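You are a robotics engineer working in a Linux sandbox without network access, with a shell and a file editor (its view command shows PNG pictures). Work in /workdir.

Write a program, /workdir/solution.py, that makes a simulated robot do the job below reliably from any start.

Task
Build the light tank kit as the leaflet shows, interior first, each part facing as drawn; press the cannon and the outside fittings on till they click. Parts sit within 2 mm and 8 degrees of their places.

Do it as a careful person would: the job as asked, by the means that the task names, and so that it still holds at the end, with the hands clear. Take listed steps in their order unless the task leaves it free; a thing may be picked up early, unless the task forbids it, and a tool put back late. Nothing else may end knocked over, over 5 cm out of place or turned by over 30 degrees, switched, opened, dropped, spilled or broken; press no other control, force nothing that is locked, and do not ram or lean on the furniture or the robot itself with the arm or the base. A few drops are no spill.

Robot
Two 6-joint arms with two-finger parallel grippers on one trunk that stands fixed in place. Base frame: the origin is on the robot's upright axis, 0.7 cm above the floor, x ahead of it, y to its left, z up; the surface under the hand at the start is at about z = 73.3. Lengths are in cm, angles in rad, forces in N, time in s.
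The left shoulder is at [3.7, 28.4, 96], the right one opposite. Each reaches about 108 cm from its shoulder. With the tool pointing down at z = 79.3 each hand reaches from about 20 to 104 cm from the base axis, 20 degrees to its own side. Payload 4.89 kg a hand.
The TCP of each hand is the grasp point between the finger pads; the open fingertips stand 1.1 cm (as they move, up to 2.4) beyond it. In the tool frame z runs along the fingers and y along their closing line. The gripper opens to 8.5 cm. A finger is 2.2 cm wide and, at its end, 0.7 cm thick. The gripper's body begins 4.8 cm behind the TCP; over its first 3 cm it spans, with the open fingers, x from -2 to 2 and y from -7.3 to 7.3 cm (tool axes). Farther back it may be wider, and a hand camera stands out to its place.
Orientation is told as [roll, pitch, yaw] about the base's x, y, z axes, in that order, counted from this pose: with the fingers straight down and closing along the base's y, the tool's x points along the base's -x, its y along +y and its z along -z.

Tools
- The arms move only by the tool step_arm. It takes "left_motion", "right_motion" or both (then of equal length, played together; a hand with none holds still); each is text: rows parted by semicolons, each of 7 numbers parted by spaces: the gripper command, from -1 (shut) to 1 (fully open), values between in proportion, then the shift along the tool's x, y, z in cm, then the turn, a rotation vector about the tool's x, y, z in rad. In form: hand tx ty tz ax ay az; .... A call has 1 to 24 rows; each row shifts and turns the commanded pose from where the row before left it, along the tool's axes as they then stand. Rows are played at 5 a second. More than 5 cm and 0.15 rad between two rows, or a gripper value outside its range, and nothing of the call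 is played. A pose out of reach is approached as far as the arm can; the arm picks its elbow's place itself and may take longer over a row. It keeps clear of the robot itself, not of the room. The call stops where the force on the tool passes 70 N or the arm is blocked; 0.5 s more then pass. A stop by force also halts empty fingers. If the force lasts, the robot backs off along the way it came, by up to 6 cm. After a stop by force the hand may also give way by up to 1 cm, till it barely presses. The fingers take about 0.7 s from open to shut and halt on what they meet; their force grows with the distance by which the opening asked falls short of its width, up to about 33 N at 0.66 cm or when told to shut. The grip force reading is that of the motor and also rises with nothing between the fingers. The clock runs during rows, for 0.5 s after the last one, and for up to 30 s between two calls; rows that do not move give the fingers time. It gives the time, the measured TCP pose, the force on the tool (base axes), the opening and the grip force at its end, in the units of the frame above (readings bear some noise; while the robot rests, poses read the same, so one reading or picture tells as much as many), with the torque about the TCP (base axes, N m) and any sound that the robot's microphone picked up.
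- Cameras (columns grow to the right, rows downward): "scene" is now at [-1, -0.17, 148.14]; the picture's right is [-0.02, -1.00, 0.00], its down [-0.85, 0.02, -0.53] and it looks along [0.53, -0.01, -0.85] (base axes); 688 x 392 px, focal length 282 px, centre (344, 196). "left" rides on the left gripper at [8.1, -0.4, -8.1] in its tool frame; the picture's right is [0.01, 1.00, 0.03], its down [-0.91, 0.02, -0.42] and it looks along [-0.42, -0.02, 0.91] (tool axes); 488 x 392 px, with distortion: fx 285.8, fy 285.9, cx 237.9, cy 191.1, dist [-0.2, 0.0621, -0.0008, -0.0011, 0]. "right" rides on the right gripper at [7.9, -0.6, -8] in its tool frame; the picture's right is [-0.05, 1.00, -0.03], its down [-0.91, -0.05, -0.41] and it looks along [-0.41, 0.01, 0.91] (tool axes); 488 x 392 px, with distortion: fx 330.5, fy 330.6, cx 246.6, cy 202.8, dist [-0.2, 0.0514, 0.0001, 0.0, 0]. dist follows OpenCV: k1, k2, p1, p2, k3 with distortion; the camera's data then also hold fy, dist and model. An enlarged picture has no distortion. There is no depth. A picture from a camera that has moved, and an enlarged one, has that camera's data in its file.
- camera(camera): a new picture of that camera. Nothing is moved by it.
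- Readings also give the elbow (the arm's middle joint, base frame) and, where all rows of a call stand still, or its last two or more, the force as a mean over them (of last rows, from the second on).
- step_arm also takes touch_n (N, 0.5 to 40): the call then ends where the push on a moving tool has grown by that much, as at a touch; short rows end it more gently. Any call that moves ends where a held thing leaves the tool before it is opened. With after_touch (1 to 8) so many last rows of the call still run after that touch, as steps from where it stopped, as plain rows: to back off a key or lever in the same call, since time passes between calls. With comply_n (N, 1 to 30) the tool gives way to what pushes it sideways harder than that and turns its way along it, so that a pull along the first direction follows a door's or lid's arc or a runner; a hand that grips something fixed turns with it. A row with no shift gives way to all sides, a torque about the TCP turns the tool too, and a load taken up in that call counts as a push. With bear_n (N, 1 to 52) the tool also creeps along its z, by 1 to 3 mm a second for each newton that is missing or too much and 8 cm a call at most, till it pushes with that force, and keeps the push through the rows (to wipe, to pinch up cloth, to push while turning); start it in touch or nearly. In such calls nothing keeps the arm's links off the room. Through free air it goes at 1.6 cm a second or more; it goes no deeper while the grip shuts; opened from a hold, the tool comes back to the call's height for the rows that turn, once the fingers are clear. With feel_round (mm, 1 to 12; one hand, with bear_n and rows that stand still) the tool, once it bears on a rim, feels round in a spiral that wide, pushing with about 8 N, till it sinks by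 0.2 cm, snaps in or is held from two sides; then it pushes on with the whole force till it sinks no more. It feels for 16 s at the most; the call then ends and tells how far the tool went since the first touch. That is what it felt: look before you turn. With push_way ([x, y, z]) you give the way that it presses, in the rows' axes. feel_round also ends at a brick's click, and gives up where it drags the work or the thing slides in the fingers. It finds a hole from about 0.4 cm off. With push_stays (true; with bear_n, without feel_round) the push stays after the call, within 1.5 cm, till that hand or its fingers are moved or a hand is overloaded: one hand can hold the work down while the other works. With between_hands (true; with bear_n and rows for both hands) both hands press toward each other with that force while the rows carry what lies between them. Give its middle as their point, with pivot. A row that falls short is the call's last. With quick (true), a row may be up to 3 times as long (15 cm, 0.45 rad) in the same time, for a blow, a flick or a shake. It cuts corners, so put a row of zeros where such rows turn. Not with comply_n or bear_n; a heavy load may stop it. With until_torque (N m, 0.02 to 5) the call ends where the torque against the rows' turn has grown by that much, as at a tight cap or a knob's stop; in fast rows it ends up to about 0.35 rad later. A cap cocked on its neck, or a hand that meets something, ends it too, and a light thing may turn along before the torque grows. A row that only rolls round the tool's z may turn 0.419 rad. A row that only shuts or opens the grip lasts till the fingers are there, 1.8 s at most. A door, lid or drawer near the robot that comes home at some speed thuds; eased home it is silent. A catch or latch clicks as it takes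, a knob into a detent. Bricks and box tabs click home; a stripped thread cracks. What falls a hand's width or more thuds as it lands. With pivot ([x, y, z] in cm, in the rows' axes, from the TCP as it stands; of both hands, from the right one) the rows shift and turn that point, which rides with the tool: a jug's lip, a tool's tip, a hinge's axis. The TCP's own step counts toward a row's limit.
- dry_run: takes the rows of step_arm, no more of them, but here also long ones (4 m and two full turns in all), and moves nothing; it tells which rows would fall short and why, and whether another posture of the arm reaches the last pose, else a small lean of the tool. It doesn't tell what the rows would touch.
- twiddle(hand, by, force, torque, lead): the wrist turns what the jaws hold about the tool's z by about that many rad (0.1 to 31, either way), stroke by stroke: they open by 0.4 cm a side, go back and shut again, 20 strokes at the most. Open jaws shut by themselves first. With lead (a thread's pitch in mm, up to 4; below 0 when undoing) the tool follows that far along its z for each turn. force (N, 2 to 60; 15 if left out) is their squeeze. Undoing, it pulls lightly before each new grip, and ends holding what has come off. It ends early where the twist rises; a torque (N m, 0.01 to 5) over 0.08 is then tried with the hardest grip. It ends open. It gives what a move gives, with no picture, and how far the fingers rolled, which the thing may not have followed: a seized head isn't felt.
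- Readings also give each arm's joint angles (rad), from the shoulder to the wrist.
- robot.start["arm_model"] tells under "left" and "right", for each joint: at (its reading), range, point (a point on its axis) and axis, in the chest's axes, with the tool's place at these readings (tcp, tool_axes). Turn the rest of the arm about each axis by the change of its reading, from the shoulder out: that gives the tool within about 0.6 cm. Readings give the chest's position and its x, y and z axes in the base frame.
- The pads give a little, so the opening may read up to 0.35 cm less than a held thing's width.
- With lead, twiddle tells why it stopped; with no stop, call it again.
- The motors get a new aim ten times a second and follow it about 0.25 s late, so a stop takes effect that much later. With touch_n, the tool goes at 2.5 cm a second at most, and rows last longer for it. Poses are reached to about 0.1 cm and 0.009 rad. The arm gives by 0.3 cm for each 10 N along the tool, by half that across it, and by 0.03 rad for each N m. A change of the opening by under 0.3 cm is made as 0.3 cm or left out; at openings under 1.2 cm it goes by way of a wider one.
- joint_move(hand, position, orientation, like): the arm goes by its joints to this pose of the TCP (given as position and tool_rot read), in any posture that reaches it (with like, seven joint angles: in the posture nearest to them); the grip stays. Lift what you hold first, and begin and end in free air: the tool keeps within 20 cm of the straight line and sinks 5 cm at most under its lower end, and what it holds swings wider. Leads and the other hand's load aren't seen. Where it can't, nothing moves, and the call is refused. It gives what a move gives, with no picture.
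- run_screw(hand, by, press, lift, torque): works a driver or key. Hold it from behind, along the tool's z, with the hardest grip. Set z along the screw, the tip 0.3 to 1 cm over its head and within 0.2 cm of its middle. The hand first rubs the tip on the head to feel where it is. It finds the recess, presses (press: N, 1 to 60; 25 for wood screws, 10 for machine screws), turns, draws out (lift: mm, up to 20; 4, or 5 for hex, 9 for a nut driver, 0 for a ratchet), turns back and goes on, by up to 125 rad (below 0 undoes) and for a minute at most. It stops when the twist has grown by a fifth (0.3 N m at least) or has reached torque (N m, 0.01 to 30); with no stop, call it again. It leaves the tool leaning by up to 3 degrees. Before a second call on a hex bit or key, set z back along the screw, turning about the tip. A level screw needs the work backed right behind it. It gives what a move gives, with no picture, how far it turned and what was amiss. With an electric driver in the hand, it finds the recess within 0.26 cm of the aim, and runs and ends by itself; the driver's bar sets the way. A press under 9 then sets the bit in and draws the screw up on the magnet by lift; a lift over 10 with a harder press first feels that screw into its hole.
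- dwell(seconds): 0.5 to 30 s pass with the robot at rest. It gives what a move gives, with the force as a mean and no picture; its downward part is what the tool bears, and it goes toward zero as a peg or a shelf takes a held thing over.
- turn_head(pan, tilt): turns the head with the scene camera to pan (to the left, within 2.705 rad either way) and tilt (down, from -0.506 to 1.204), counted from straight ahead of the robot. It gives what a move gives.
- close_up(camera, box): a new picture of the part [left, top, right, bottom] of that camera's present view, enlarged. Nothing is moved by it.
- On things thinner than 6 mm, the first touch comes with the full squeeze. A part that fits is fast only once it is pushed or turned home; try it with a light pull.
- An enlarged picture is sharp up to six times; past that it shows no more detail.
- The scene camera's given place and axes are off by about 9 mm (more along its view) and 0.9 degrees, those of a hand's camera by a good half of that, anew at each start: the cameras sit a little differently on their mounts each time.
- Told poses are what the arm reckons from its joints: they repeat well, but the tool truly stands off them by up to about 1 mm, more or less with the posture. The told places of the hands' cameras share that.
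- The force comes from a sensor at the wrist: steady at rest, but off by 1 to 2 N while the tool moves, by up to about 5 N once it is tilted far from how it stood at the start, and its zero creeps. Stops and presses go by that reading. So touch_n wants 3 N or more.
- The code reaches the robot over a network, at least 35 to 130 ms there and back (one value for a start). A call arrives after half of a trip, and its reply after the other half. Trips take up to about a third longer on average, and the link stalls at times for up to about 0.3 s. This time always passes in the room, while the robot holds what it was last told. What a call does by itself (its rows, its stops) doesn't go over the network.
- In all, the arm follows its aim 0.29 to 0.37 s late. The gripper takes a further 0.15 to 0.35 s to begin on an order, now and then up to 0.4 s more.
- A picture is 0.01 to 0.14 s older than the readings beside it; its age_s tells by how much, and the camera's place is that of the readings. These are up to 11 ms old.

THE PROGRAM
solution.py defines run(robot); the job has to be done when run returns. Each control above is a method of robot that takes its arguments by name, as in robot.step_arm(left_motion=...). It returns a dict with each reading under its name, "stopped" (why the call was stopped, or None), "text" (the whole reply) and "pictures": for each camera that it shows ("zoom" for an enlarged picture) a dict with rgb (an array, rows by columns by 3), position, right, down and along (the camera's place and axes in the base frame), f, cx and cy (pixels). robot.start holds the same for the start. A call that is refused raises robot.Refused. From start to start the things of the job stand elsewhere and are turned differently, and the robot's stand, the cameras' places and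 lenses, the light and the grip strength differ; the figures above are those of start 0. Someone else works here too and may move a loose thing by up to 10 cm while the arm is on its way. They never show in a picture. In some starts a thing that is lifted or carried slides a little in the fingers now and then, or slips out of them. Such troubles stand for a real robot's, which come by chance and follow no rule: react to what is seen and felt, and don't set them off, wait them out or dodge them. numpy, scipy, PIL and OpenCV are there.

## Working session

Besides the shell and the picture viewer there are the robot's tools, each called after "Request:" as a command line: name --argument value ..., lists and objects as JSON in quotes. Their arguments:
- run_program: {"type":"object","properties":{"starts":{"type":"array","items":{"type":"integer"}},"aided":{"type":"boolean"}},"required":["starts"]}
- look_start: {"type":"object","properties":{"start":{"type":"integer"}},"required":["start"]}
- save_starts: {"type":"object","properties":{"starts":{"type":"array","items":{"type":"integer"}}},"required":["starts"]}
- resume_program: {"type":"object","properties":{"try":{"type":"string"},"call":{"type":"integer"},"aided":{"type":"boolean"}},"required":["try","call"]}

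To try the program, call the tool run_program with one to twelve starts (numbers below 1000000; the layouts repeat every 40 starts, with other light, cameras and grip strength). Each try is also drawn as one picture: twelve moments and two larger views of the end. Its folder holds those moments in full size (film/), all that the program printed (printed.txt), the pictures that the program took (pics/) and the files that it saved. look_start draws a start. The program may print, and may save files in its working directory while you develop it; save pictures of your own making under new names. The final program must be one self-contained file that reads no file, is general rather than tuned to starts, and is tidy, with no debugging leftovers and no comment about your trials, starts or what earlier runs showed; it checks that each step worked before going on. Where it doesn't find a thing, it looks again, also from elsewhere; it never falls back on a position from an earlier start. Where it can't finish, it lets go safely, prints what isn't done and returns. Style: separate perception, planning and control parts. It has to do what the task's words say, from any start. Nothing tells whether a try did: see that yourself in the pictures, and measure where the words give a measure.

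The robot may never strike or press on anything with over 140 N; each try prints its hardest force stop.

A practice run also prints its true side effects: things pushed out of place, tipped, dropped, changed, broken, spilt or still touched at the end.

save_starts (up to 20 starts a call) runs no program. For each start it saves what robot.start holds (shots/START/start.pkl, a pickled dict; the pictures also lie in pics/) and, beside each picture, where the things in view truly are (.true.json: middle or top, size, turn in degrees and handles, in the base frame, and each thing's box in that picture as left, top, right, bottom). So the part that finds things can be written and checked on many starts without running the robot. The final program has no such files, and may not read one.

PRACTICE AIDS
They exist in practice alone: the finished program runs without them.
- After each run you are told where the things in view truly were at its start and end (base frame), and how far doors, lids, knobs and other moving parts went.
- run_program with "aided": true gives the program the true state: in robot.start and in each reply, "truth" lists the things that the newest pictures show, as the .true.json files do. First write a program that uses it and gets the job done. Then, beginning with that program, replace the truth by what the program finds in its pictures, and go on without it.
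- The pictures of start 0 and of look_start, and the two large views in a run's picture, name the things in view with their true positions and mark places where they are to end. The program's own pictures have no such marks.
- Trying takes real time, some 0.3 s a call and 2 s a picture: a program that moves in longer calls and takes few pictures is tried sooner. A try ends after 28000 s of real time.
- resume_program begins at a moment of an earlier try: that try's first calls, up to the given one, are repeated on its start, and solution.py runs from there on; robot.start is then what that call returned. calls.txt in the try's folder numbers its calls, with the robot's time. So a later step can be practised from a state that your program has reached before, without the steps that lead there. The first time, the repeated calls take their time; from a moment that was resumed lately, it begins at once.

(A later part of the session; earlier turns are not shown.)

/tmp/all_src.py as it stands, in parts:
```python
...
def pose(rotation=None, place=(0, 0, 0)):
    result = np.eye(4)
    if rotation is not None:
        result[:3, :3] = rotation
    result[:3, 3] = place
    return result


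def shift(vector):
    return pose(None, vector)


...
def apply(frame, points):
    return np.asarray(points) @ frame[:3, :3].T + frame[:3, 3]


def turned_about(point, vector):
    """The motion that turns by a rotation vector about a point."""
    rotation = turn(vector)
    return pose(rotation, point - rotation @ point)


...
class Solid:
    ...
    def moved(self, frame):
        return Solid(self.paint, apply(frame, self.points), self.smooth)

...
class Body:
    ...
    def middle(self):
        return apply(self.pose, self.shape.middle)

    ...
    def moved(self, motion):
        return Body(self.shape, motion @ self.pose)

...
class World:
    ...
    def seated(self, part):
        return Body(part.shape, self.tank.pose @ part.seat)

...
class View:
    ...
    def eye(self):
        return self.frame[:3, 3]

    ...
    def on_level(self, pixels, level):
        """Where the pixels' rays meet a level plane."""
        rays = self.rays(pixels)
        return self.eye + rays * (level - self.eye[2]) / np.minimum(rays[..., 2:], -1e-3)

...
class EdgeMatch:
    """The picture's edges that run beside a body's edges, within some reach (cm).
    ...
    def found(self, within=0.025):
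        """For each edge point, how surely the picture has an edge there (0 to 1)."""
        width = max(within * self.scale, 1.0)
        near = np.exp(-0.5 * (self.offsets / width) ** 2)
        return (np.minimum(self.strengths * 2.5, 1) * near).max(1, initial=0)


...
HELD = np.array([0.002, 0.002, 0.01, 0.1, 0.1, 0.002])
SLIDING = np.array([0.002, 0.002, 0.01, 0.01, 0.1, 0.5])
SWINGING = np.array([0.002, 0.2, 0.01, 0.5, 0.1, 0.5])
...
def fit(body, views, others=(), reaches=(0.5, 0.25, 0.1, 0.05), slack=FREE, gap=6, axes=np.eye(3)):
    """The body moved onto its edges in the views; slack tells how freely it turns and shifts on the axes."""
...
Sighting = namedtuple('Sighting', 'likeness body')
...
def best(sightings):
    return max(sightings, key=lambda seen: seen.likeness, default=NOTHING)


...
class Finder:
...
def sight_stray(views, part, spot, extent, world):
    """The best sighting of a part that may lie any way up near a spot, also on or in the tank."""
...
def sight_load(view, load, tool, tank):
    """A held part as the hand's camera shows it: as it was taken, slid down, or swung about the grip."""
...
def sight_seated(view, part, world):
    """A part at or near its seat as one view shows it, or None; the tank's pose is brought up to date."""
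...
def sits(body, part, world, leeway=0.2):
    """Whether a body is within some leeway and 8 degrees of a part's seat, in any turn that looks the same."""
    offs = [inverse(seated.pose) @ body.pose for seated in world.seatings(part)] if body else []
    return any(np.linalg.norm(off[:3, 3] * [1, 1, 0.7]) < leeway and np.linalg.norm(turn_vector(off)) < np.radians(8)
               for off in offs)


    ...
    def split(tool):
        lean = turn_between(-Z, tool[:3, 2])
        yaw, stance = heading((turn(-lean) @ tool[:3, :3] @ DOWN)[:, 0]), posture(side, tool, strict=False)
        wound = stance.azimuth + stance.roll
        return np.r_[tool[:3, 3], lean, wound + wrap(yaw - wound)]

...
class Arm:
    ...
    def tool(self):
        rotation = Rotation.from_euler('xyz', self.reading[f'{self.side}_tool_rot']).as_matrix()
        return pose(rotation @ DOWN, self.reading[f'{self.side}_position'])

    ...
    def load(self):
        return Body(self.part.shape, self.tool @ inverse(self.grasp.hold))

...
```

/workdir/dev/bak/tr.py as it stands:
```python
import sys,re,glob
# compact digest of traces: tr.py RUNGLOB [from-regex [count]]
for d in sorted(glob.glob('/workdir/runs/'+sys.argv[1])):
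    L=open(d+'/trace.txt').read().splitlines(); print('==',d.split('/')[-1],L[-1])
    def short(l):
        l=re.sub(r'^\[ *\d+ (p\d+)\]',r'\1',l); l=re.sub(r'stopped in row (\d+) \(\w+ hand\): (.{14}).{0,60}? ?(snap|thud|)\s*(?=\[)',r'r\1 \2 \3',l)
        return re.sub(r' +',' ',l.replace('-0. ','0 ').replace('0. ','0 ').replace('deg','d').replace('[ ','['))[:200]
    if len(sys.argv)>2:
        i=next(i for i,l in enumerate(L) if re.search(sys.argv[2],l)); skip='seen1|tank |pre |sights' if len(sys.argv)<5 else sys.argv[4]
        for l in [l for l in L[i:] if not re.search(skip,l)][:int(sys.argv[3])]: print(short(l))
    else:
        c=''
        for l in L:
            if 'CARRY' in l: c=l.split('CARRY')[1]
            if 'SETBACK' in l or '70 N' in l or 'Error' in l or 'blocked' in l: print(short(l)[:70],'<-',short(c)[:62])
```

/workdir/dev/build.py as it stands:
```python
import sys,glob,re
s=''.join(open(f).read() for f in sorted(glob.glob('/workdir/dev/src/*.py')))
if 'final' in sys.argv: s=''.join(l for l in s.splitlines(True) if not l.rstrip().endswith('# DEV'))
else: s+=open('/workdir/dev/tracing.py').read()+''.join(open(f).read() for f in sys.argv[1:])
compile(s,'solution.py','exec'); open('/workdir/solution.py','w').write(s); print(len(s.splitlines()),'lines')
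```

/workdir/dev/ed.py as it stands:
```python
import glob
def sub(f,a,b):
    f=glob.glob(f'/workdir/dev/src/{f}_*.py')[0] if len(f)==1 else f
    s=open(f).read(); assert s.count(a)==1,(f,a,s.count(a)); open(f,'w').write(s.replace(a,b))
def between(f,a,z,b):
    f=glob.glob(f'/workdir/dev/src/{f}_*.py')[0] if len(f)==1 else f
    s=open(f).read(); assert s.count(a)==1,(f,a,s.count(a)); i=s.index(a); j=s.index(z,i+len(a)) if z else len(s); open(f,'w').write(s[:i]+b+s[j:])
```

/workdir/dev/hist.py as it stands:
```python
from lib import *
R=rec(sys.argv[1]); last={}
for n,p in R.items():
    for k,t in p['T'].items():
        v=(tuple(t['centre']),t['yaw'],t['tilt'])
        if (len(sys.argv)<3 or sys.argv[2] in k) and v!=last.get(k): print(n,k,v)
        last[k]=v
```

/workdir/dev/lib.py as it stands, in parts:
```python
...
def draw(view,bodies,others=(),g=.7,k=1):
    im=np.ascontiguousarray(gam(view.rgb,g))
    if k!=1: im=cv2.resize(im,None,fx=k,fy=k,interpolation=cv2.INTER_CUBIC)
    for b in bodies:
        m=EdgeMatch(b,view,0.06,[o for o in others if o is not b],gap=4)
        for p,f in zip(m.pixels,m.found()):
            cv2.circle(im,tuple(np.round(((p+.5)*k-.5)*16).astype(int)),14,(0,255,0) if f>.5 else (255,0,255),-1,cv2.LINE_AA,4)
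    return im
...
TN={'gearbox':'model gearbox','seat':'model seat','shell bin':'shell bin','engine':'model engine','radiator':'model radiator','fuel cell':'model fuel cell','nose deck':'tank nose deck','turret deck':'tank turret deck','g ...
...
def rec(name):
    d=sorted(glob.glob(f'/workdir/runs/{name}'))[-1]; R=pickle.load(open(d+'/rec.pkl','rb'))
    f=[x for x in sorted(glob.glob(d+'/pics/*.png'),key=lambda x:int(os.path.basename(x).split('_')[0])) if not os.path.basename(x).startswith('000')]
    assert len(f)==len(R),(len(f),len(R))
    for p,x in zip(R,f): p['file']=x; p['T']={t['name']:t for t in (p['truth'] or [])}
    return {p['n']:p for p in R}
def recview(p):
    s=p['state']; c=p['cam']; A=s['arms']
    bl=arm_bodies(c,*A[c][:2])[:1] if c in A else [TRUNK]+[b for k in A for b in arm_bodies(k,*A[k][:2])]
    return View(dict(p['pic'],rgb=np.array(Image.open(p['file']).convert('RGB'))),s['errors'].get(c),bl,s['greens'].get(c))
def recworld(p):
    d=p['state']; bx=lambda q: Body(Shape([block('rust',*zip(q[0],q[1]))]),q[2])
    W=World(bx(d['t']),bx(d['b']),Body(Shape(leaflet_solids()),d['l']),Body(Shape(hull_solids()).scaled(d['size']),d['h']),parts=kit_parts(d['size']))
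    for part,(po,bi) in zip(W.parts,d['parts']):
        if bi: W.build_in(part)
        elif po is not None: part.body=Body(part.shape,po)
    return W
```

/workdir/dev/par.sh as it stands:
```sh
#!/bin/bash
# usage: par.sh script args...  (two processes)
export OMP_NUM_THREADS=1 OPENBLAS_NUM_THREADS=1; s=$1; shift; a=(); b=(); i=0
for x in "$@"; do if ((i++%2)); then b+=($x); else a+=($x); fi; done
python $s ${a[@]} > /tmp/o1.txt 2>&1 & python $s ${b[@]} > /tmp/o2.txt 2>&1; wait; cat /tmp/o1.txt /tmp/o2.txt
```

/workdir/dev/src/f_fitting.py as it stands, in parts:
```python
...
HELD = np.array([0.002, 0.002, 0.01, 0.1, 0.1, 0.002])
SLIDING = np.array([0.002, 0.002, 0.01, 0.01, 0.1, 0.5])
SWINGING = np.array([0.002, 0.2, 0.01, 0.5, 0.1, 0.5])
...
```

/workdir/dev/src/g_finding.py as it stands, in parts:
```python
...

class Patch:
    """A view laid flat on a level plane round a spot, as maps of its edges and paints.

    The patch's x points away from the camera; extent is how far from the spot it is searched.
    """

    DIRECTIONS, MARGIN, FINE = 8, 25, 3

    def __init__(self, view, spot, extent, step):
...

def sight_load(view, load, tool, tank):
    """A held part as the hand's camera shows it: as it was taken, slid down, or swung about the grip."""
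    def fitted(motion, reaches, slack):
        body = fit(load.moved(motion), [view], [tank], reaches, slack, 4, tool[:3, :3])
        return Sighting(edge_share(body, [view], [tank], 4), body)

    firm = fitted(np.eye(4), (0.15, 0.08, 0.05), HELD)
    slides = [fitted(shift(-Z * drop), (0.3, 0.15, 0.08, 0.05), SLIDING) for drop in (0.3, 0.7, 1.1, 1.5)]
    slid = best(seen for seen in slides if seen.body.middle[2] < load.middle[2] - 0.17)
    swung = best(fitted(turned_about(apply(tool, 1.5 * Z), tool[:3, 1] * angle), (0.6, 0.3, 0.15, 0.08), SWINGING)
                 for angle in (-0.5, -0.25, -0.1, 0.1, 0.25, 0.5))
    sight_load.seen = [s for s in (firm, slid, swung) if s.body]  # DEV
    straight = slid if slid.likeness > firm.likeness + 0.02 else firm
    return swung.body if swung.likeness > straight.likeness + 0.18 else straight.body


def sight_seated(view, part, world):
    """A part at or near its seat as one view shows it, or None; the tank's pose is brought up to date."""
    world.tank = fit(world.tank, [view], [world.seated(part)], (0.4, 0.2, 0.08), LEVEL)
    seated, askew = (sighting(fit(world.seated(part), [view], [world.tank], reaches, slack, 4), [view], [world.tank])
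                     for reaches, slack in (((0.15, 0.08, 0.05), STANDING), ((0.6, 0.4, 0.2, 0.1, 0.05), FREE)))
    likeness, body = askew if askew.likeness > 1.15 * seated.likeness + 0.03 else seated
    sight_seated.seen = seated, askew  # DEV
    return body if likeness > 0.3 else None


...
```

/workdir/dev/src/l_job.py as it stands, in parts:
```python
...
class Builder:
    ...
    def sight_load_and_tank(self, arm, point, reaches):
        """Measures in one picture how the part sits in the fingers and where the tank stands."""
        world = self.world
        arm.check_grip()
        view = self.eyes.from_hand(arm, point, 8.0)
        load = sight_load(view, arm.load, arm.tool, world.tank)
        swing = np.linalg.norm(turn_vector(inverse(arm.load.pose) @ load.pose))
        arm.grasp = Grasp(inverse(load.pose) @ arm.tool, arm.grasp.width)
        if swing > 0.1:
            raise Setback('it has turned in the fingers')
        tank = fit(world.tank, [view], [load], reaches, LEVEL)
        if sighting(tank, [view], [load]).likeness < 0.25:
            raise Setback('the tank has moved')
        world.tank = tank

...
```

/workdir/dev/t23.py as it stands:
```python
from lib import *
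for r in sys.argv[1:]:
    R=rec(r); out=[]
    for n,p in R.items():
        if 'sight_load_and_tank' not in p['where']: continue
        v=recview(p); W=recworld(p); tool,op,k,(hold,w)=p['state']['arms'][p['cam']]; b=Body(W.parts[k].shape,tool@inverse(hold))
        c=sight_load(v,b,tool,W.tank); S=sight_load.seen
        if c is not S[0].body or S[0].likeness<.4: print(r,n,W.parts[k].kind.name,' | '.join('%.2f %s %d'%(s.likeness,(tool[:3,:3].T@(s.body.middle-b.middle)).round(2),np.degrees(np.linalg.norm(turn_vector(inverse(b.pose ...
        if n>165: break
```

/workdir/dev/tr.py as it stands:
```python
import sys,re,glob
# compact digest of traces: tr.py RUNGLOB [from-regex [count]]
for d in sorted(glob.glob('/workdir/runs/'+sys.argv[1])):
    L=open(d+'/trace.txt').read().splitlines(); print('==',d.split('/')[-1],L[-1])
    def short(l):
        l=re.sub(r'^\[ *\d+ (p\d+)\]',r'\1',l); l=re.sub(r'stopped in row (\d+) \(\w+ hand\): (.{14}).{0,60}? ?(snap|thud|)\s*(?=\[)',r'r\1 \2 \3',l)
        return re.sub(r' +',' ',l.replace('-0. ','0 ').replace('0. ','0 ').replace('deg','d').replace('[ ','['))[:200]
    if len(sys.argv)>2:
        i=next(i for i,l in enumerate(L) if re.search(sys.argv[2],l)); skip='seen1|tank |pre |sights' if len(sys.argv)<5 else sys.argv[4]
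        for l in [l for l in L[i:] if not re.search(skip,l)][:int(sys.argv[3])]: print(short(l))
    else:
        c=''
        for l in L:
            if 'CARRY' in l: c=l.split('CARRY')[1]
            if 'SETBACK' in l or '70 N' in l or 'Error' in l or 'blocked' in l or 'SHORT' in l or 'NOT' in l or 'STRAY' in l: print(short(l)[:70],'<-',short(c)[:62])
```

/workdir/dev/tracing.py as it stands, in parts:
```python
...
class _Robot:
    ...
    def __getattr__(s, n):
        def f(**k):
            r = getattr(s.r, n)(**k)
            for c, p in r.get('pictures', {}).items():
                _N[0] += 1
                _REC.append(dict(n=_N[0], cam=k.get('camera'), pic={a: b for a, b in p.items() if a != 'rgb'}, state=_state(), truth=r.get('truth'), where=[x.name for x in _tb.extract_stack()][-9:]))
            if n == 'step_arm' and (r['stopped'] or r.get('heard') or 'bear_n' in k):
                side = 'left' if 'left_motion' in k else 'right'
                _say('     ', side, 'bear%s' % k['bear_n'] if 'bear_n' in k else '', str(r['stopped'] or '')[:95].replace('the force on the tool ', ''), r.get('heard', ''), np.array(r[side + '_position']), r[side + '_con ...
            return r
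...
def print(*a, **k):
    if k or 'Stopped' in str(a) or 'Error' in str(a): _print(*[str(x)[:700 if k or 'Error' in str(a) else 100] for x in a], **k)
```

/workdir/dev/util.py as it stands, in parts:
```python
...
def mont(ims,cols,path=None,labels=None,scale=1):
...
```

View /workdir/dev/v/a.png

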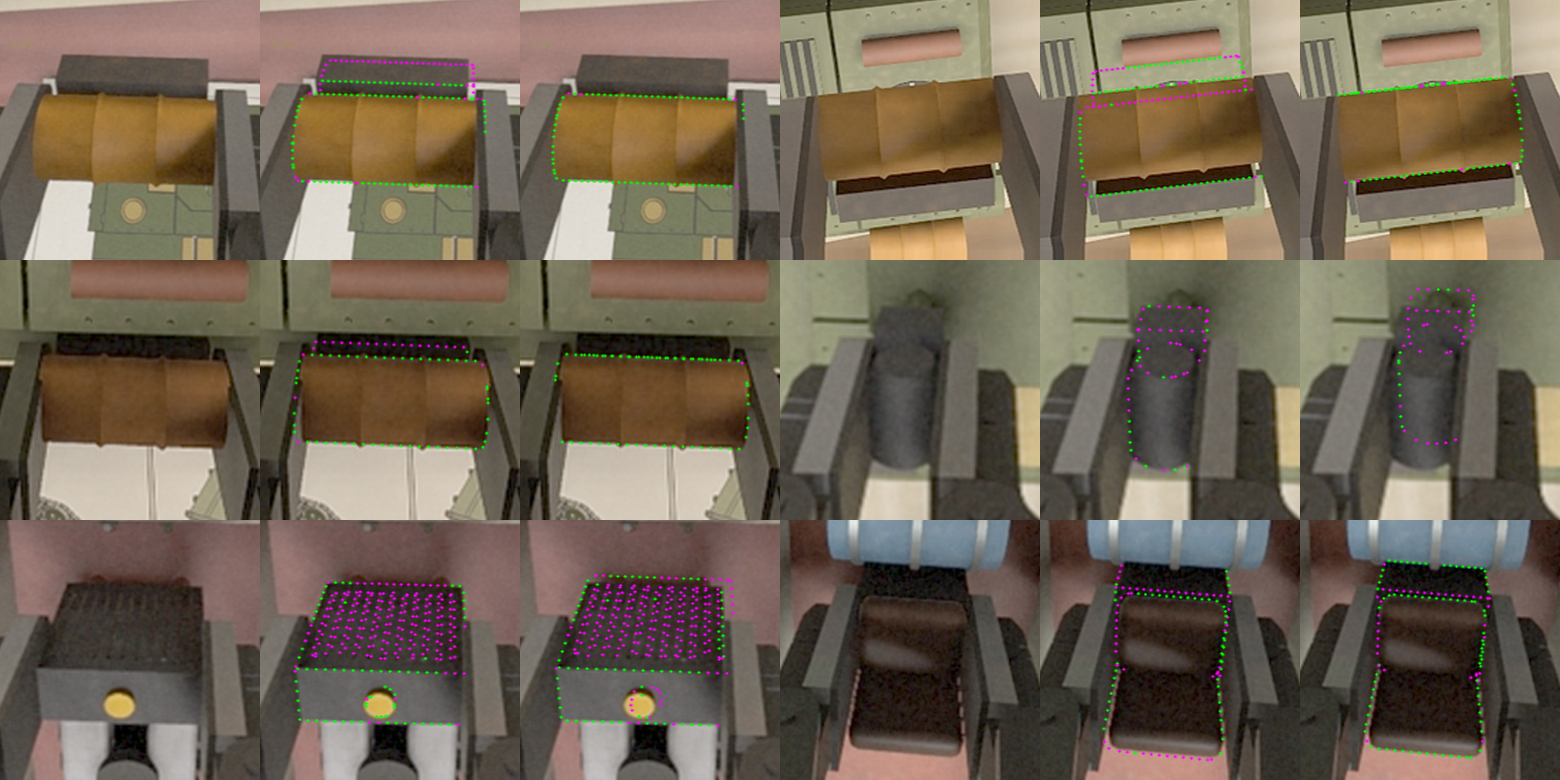

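```bash
cd /workdir/dev && cat > e_.py <<'E'
from ed import *
between('g','def sight_load(','def sight_seated(','''def sight_load(view, load, tool, tank):
    """A held part as the hand's camera shows it: as it was taken, slid down, or swung about the grip."""
    expected = EdgeMatch(load, view, 0.06, [tank], 4).plain.sum()

    def fitted(motion, reaches, slack):
        start = load.moved(motion)
        body = fit(start, [view], [tank], reaches, slack, 4, tool[:3, :3])
        match = EdgeMatch(body, view, 0.06, [tank], 4)
        share = match.found() @ match.plain / (max(match.plain.sum(), expected) + 3)
        return Sighting(share * np.exp(-np.square((body.middle - start.middle) @ tool[:3, 0] / slack[3] / 5)), body)

    firm = fitted(np.eye(4), (0.15, 0.08, 0.05), HELD)
    slid = best(fitted(shift(-Z * drop), (0.3, 0.15, 0.08, 0.05), SLIDING) for drop in (0.3, 0.7, 1.1, 1.5))
    swung = best(fitted(turned_about(apply(tool, 1.5 * Z), tool[:3, 1] * angle), (0.5, 0.3, 0.15, 0.08), SWINGING)
                 for angle in (-0.5, -0.25, -0.1, 0.1, 0.25, 0.5))
    sight_load.seen = [s for s in (firm, slid, swung) if s.body]  # DEV
    return preferring(preferring(firm, slid), swung).body


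''')
sub('g','''class Patch:''','''def preferring(usual, unusual):
    """The usual one of two sightings, unless the other is plainly better."""
    return unusual if unusual.likeness > 1.12 * usual.likeness + 0.05 else usual


class Patch:''')
sub('g',"askew if askew.likeness > 1.15 * seated.likeness + 0.03 else seated","preferring(seated, askew)")
sub('f','SLIDING = np.array([0.002, 0.002, 0.01, 0.01, 0.1, 0.5])','SLIDING = np.array([0.002, 0.002, 0.01, 0.03, 0.1, 0.5])')
E
python e_.py; time ./par.sh t23.py 013_start3 012_start0 013_start7 011_start15 013_start4 013_start6 012_start5 012_start17 2>&1 | sed 's/  */ /g' | cut -c1-170
```

```text
013_start3 29 gearbox 0.24 [-0.04 -0.03 0. ] 0 | 0.64 [ 0.04 -0.06 1.22] 0* | 0.49 [-0.08 -0.06 1.09] 17
013_start3 30 gearbox 0.31 [ 0.08 0.04 -0. ] 0 | 0.66 [ 0.04 -0. 1.22] 0* | 0.42 [ 0.3 0.05 -0.42] 23
013_start7 62 radiator 0.35 [ 0.01 -0.01 -0. ] 0* | 0.35 [ 0.03 -0. -0.03] 0 | 0.36 [ 0.48 -0.05 -0.44] 2
013_start7 67 fuel cell 0.46 [ 0.01 -0. 0. ] 0 | 0.80 [-0.02 -0.01 0.41] 0* | 0.80 [-0.03 -0.01 0.43] 0
013_start7 146 drum 0.66 [-0.02 -0.03 0. ] 0 | 0.65 [-0. -0.01 -0.03] 0 | 0.85 [-0.19 -0. -0.09] 32*
013_start4 60 radiator 0.27 [-0.02 -0.01 0. ] 0* | 0.26 [-0.01 -0.01 -0. ] 0 | 0.27 [ 0.41 0.16 -0.43] 1
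013_start4 108 searchlight 0.23 [ 0.01 0.02 -0. ] 0 | 0.31 [-0. -0.02 0.01] 0* | 0.31 [ 0.74 0.1 -0.73] 7
013_start4 113 cupola 0.60 [0. 0.01 0. ] 0 | 0.56 [-0.06 0.01 0.08] 0 | 0.74 [0.05 0.01 0.2 ] 26*
013_start4 140 drum 0.45 [ 0.11 0.14 -0. ] 0 | 0.45 [0.01 0.07 0.12] 0 | 0.63 [ 0.15 0.14 -0.06] 5*
013_start4 149 drum 0.52 [0.06 0.12 0. ] 0 | 0.52 [-0.04 0.08 0.13] 0 | 0.79 [-0.11 0. 0.31] 13*
012_start5 63 radiator 0.33 [-0.01 0.01 -0. ] 0* | 0.31 [ 0.01 0.01 -0.03] 0 | 0.31 [ 0.01 0.01 -0.01] 0
012_start5 86 exhaust deck 0.60 [0.12 0.01 0.01] 0 | 0.59 [0.07 0. 0.09] 0 | 0.73 [0.08 0. 0.08] 0*
012_start5 132 cupola 0.58 [0. 0.08 0. ] 0 | 0.56 [-0.03 0.07 0.04] 0 | 0.73 [0.1 0.06 0.13] 25*
012_start5 153 crate 0.51 [-0.03 0.02 -0. ] 0 | 0.44 [ 0.09 0.03 -0.17] 0 | 0.65 [ 0.11 0.03 -0.2 ] 0*
012_start5 168 drum 0.53 [ 0. 0.08 -0. ] 0 | 0.44 [0.07 0.06 0.33] 0 | 0.68 [0.14 0.08 0.14] 12*
012_start0 57 radiator 0.54 [0.08 0.01 0. ] 0 | 0.76 [0.01 0.03 0.41] 0* | 0.76 [-0.01 0.03 0.43] 0
011_start15 40 seat 0.48 [ 0.22 -0.01 0. ] 0 | 0.57 [0.07 0.02 0.24] 0 | 0.75 [0.1 0. 0.2] 0*
011_start15 41 seat 0.47 [ 0.04 -0.02 0. ] 0 | 0.49 [-0.06 -0.01 0.13] 0 | 0.66 [-0.14 -0.01 0.18] 1*
011_start15 42 seat 0.36 [ 0.06 -0. 0. ] 0 | 0.37 [-0.07 0.01 0.15] 0 | 0.50 [-0.11 0.02 0.21] 2*
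011_start15 43 seat 0.43 [-0.01 0. 0. ] 0 | 0.34 [-0.11 0.01 0.11] 0 | 0.65 [-0.22 0.01 0.18] 3*
011_start15 86 engine 0.40 [ 0.14 -0.07 0. ] 0 | 0.70 [ 0. -0.03 0.29] 0* | 0.71 [ 0. -0.03 0.29] 0
013_start6 170 cupola 0.54 [-0.05 -0.08 0. ] 0 | 0.45 [-0.08 -0.09 0.04] 0 | 0.69 [-0.02 -0.08 0.2 ] 25*
012_start17 61 radiator 0.24 [ 0.03 0. -0. ] 0* | 0.21 [ 0.03 0. -0.01] 0 | 0.27 [ 0.11 0.02 -0.08] 0
012_start17 118 cupola 0.56 [0.06 0.05 0. ] 0 | 0.58 [-0. 0.05 0.08] 0 | 0.71 [0.01 0.05 0.01] 8*
012_start17 123 hatch 0.64 [-0.13 -0.03 0. ] 0 | 0.50 [-0.07 -0.02 -0.07] 0 | 0.78 [-0.27 -0.06 0.17] 1*
012_start17 124 hatch 0.50 [0.03 0.01 0. ] 0 | 0.53 [-0.01 -0.02 0.04] 0 | 0.61 [-0.12 0.03 0.18] 3*
real	1m43.819s
user	3m9.283s
sys	0m0.677s
```

```bash
cd /workdir/dev && cat > e_.py <<'E'
from ed import *
between('g','def sight_load(','def sight_seated(','''def sight_load(view, load, tool, tank):
    """A held part as the hand's camera shows it: as it was taken, slid down, or swung about the grip."""
    expected = EdgeMatch(load, view, 0.06, [tank], 4).plain.sum()

    def fitted(motion, reaches, slack):
        body = fit(load.moved(motion), [view], [tank], reaches, slack, 4, tool[:3, :3])
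        match = EdgeMatch(body, view, 0.06, [tank], 4)
        return Sighting(match.found() @ match.plain / (max(match.plain.sum(), expected) + 3), body)

    likeness, body = fitted(np.eye(4), (0.15, 0.08, 0.05), HELD)
    firm = Sighting(likeness * np.exp(-4 * np.square((body.middle - load.middle) @ tool[:3, 0])), body)
    slides = [fitted(shift(-Z * drop), (0.3, 0.15, 0.08, 0.05), SLIDING) for drop in (0.3, 0.7, 1.1, 1.5)]
    straight = preferring(firm, best(seen for seen in slides if seen.body.middle[2] < load.middle[2] - 0.17))
    swung = best(fitted(turned_about(apply(tool, 1.5 * Z), tool[:3, 1] * angle), (0.5, 0.3, 0.15, 0.08), SWINGING)
                 for angle in (-0.5, -0.25, -0.1, 0.1, 0.25, 0.5))
    sight_load.seen = [firm] + [straight] * (straight is not firm) + [swung]  # DEV
    return swung.body if swung.likeness > straight.likeness + 0.22 else straight.body


''')
sub('f','SLIDING = np.array([0.002, 0.002, 0.01, 0.03, 0.1, 0.5])','SLIDING = np.array([0.002, 0.002, 0.01, 0.01, 0.1, 0.5])')
sub('l','if swing > 0.1:','if swing > 0.3:')
E
python e_.py; python build.py; python hist.py 013_start3 gearbox | head; python tr.py 013_start3 'CARRY gearbox' 40
```

```text
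2278 lines
1 model gearbox ((80.6, 24.6, 76.7), 93.0, 0)
29 model gearbox ((71.0, -12.6, 82.3), 97.0, 2)
30 model gearbox ((70.9, -12.5, 78.4), 97.0, 2)
31 model gearbox ((35.3, 34.0, 106.8), -180.0, 3)
38 model gearbox ((57.5, -1.3, 76.7), 135.0, 0)
41 model gearbox ((71.0, -12.5, 83.3), -84.0, 0)
42 model gearbox ((70.9, -12.5, 78.4), -84.0, 0)
== 013_start3 [3614 p761] END
p27 CARRY gearbox left c1.0 t0/0 Y z1.95 w3.56 f0.00 o1.1 SEAT
p28 held 3.56 [0.01 0 0.06] [0 0 0.]d
p29 load 0.13 [-0.03 -0.03 0 ] [0.1 0 -0.2]d* | 0.14 [1.14 -0.02 -0.29] [ 0.1 -22.5 0.6]d
p30 load 0.18 [0.07 0.03 0 ] [0.1 0 0 ]d* | 0.19 [1.28 0.05 -0.23] [0 -23.9 -0.3]d
p30 left r5 changed by as [70.97 -12.45 81.95] [-0.7, -1.2, 1.7] 3.56
p30 SETBACK it meets something over its seat
p37 trim [0 0.01 0 0 ] [0 0 0.] [0 0 0.]d
p37 left r14 changed by as [57.51 -1.24 80.28] [-0.7, -0.4, 1.2] 3.56
p37 let go at [-12.64 -12.14 -0.34] [ 0.1 0 -141.5]d 3.56
p39 seen2 gearbox 0.69 [57.5 -1.3 76.6] t0 | unseen []
p39 CARRY gearbox right c0.9 t0/0 Y z1.95 w3.56 f0.00 o1.1 SEAT
p40 held 3.56 [0.04 0 0.02] [0 0 0.]d
p41 load 0.68 [-0.07 0.01 0 ] [0 0 -0.1]d* | 0.71 [-0.04 0.01 -0.02] [0 -0.6 -0.1]d
p41 right r7 the held thing [70.91 -12.48 83.25] [0.2, -0.7, 0.8] 0.0
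p41 let go at [-0.06 -0.02 2.43] [0 0 -0.]d 0.0
p41 SETBACK it has slipped from the fingers
p48 trim [0 0 0 -0.] [0 0 0.] [0 0 -0.]d
p55 trim [0.01 0 0 0 ] [0 0 0.] [0 0 -0.]d
p57 seen2 | unseen ['gearbox']
p59 seen2 | unseen ['gearbox']
p61 seen2 | unseen ['gearbox']
p63 seen2 | unseen ['gearbox']
p65 seen2 exhaust deck 0.81 [71.6 -25.5 76.1] t0 | unseen ['gearbox']
p67 seen2 drum 0.53 [49.5 -3.2 74.8] t89 | unseen ['gearbox']
p69 seen2 | unseen ['gearbox']
p71 seen2 fuel cell 0.71 [83.5 -38.1 76.4] t16; shell bin 0.53 [78.4 -35.8 76.8] t0; drum 0.49 [83.1 -32. 75.5] t82 | unseen ['gearbox']
p73 seen2 hatch 0.87 [56.8 13.5 75.5] t0; drum 0.59 [49.5 -3.1 74.9] t86 | unseen ['gearbox']
p75 seen2 turret 0.79 [57.7 -30.1 76.5] t0 | unseen ['gearbox']
p77 seen2 nose deck 0.79 [71.8 26.2 76.1] t0; grille deck 0.75 [69.6 17.7 75.8] t0; crate 0.69 [79.2 18. 75.6] t1; cannon 0.53 [61.5 17.6 75.7] t178 | unseen ['gearbox']
p79 seen2 turret deck 0.73 [67.4 -38.9 76.1] t0; crate 0.72 [69.9 -46.8 74.8] t3; engine 0.62 [78.7 -42.6 76.8] t0; searchlight 0.61 [60 -48.1 75.1] t3 | unseen ['gearbox']
p81 seen2 | unseen ['gearbox']
p83 seen2 crate 0.71 [79.2 18.1 75.7] t2 | unseen ['gearbox']
p85 seen2 engine 0.62 [78.7 -42.5 76.8] t0; fuel cell 0.62 [83.5 -38. 76.4] t16; shell bin 0.51 [78.4 -35.8 76.8] t1 | unseen ['gearbox']
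p87 seen2 cannon 0.69 [61.4 17.5 75.7] t1; hatch 0.70 [56.8 13.5 75.5] t3; cupola 0.60 [56.2 20.5 75.8] t6; seat 0.51 [59.8 28.1 76.8] t1 | unseen ['gearbox']
p89 seen2 searchlight 0.72 [59.9 -48.1 75.1] t0 | unseen ['gearbox']
p89 seen0 | unseen ['gearbox']
p91 seen2 | unseen ['gearbox']
p93 seen2 nose deck 0.74 [71.8 26.2 76.1] t1; radiator 0.55 [80.6 30.4 76.8] t1 | unseen ['gearbox']
p95 seen2 crate 0.61 [70.1 -46.9 74.8] t0 | unseen ['gearbox']
p97 seen2 radiator 0.67 [80.6 30.4 76.8] t0 | unseen ['gearbox']
```

```bash
cd /workdir/dev && cat > t25.py <<'E'
# stray search replay: t25.py RUN n[,n] partname
from lib import *
import time
R=rec(sys.argv[1]); ims=[]
for n in map(int,sys.argv[2].split(',')):
    V=[recview(R[n-1]),recview(R[n])]; W=recworld(R[n]); part=[p for p in W.parts if p.kind.name==sys.argv[3] and not p.built_in][0]
    spot=np.mean([v.on_level(v.size/2,W.level+1) for v in V],axis=0); t=time.time()
    s=sight_stray(V,part,spot,11,W)
    print(n,spot,'%.2f'%s.likeness,s.body.middle,s.body.pose[:3,2],sits(s.body,part,W),[(t['centre'],t['yaw'],t['tilt']) for t in R[n]['truth'] or [] if t['name']==TN[sys.argv[3]]],'%.0fs'%(time.time()-t))
    ims+=[draw(v,[s.body],[W.tank]) for v in V]
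mont(ims,4,'v/a.png',scale=1 if len(ims)<3 else .8)
E
OMP_NUM_THREADS=1 python t25.py 013_start3 57,59,61,71,79 gearbox
```

```text
57 [ 70.782 -11.776  75.789] 0.44 [ 70.911 -12.477  78.31 ] [0.005 0.007 1.   ] True [([70.9, -12.5, 78.4], -84.0, 0)] 6s
59 [ 70.66  -11.855  75.789] 0.52 [ 70.883 -12.501  78.312] [ 0.008 -0.012  1.   ] True [([70.9, -12.5, 78.4], -84.0, 0)] 6s
61 [ 84.977 -13.476  75.789] 0.05 [ 73.101 -13.07   77.314] [ 0.04  -0.96   0.276] False [([70.9, -12.5, 78.4], -84.0, 0)] 7s
71 [ 84.188 -28.889  75.789] 0.01 [ 76.266 -33.487  77.194] [-0.063 -0.08   0.995] False [([70.9, -12.5, 78.4], -84.0, 0)] 5s
79 [ 68.951 -42.757  75.789] 0.01 [ 80.067 -39.384  76.425] [0.13  0.873 0.469] False [([70.9, -12.5, 78.4], -84.0, 0)] 4s
```

```bash
cd /workdir/dev && cat > e_.py <<'E'
from ed import *
sub('tracing.py',"            r = getattr(s.r, n)(**k)\n","            if _N[0] > 420: raise RuntimeError('dev picture limit')\n            r = getattr(s.r, n)(**k)\n")
E
python e_.py; python build.py
```

```text
2279 lines
```

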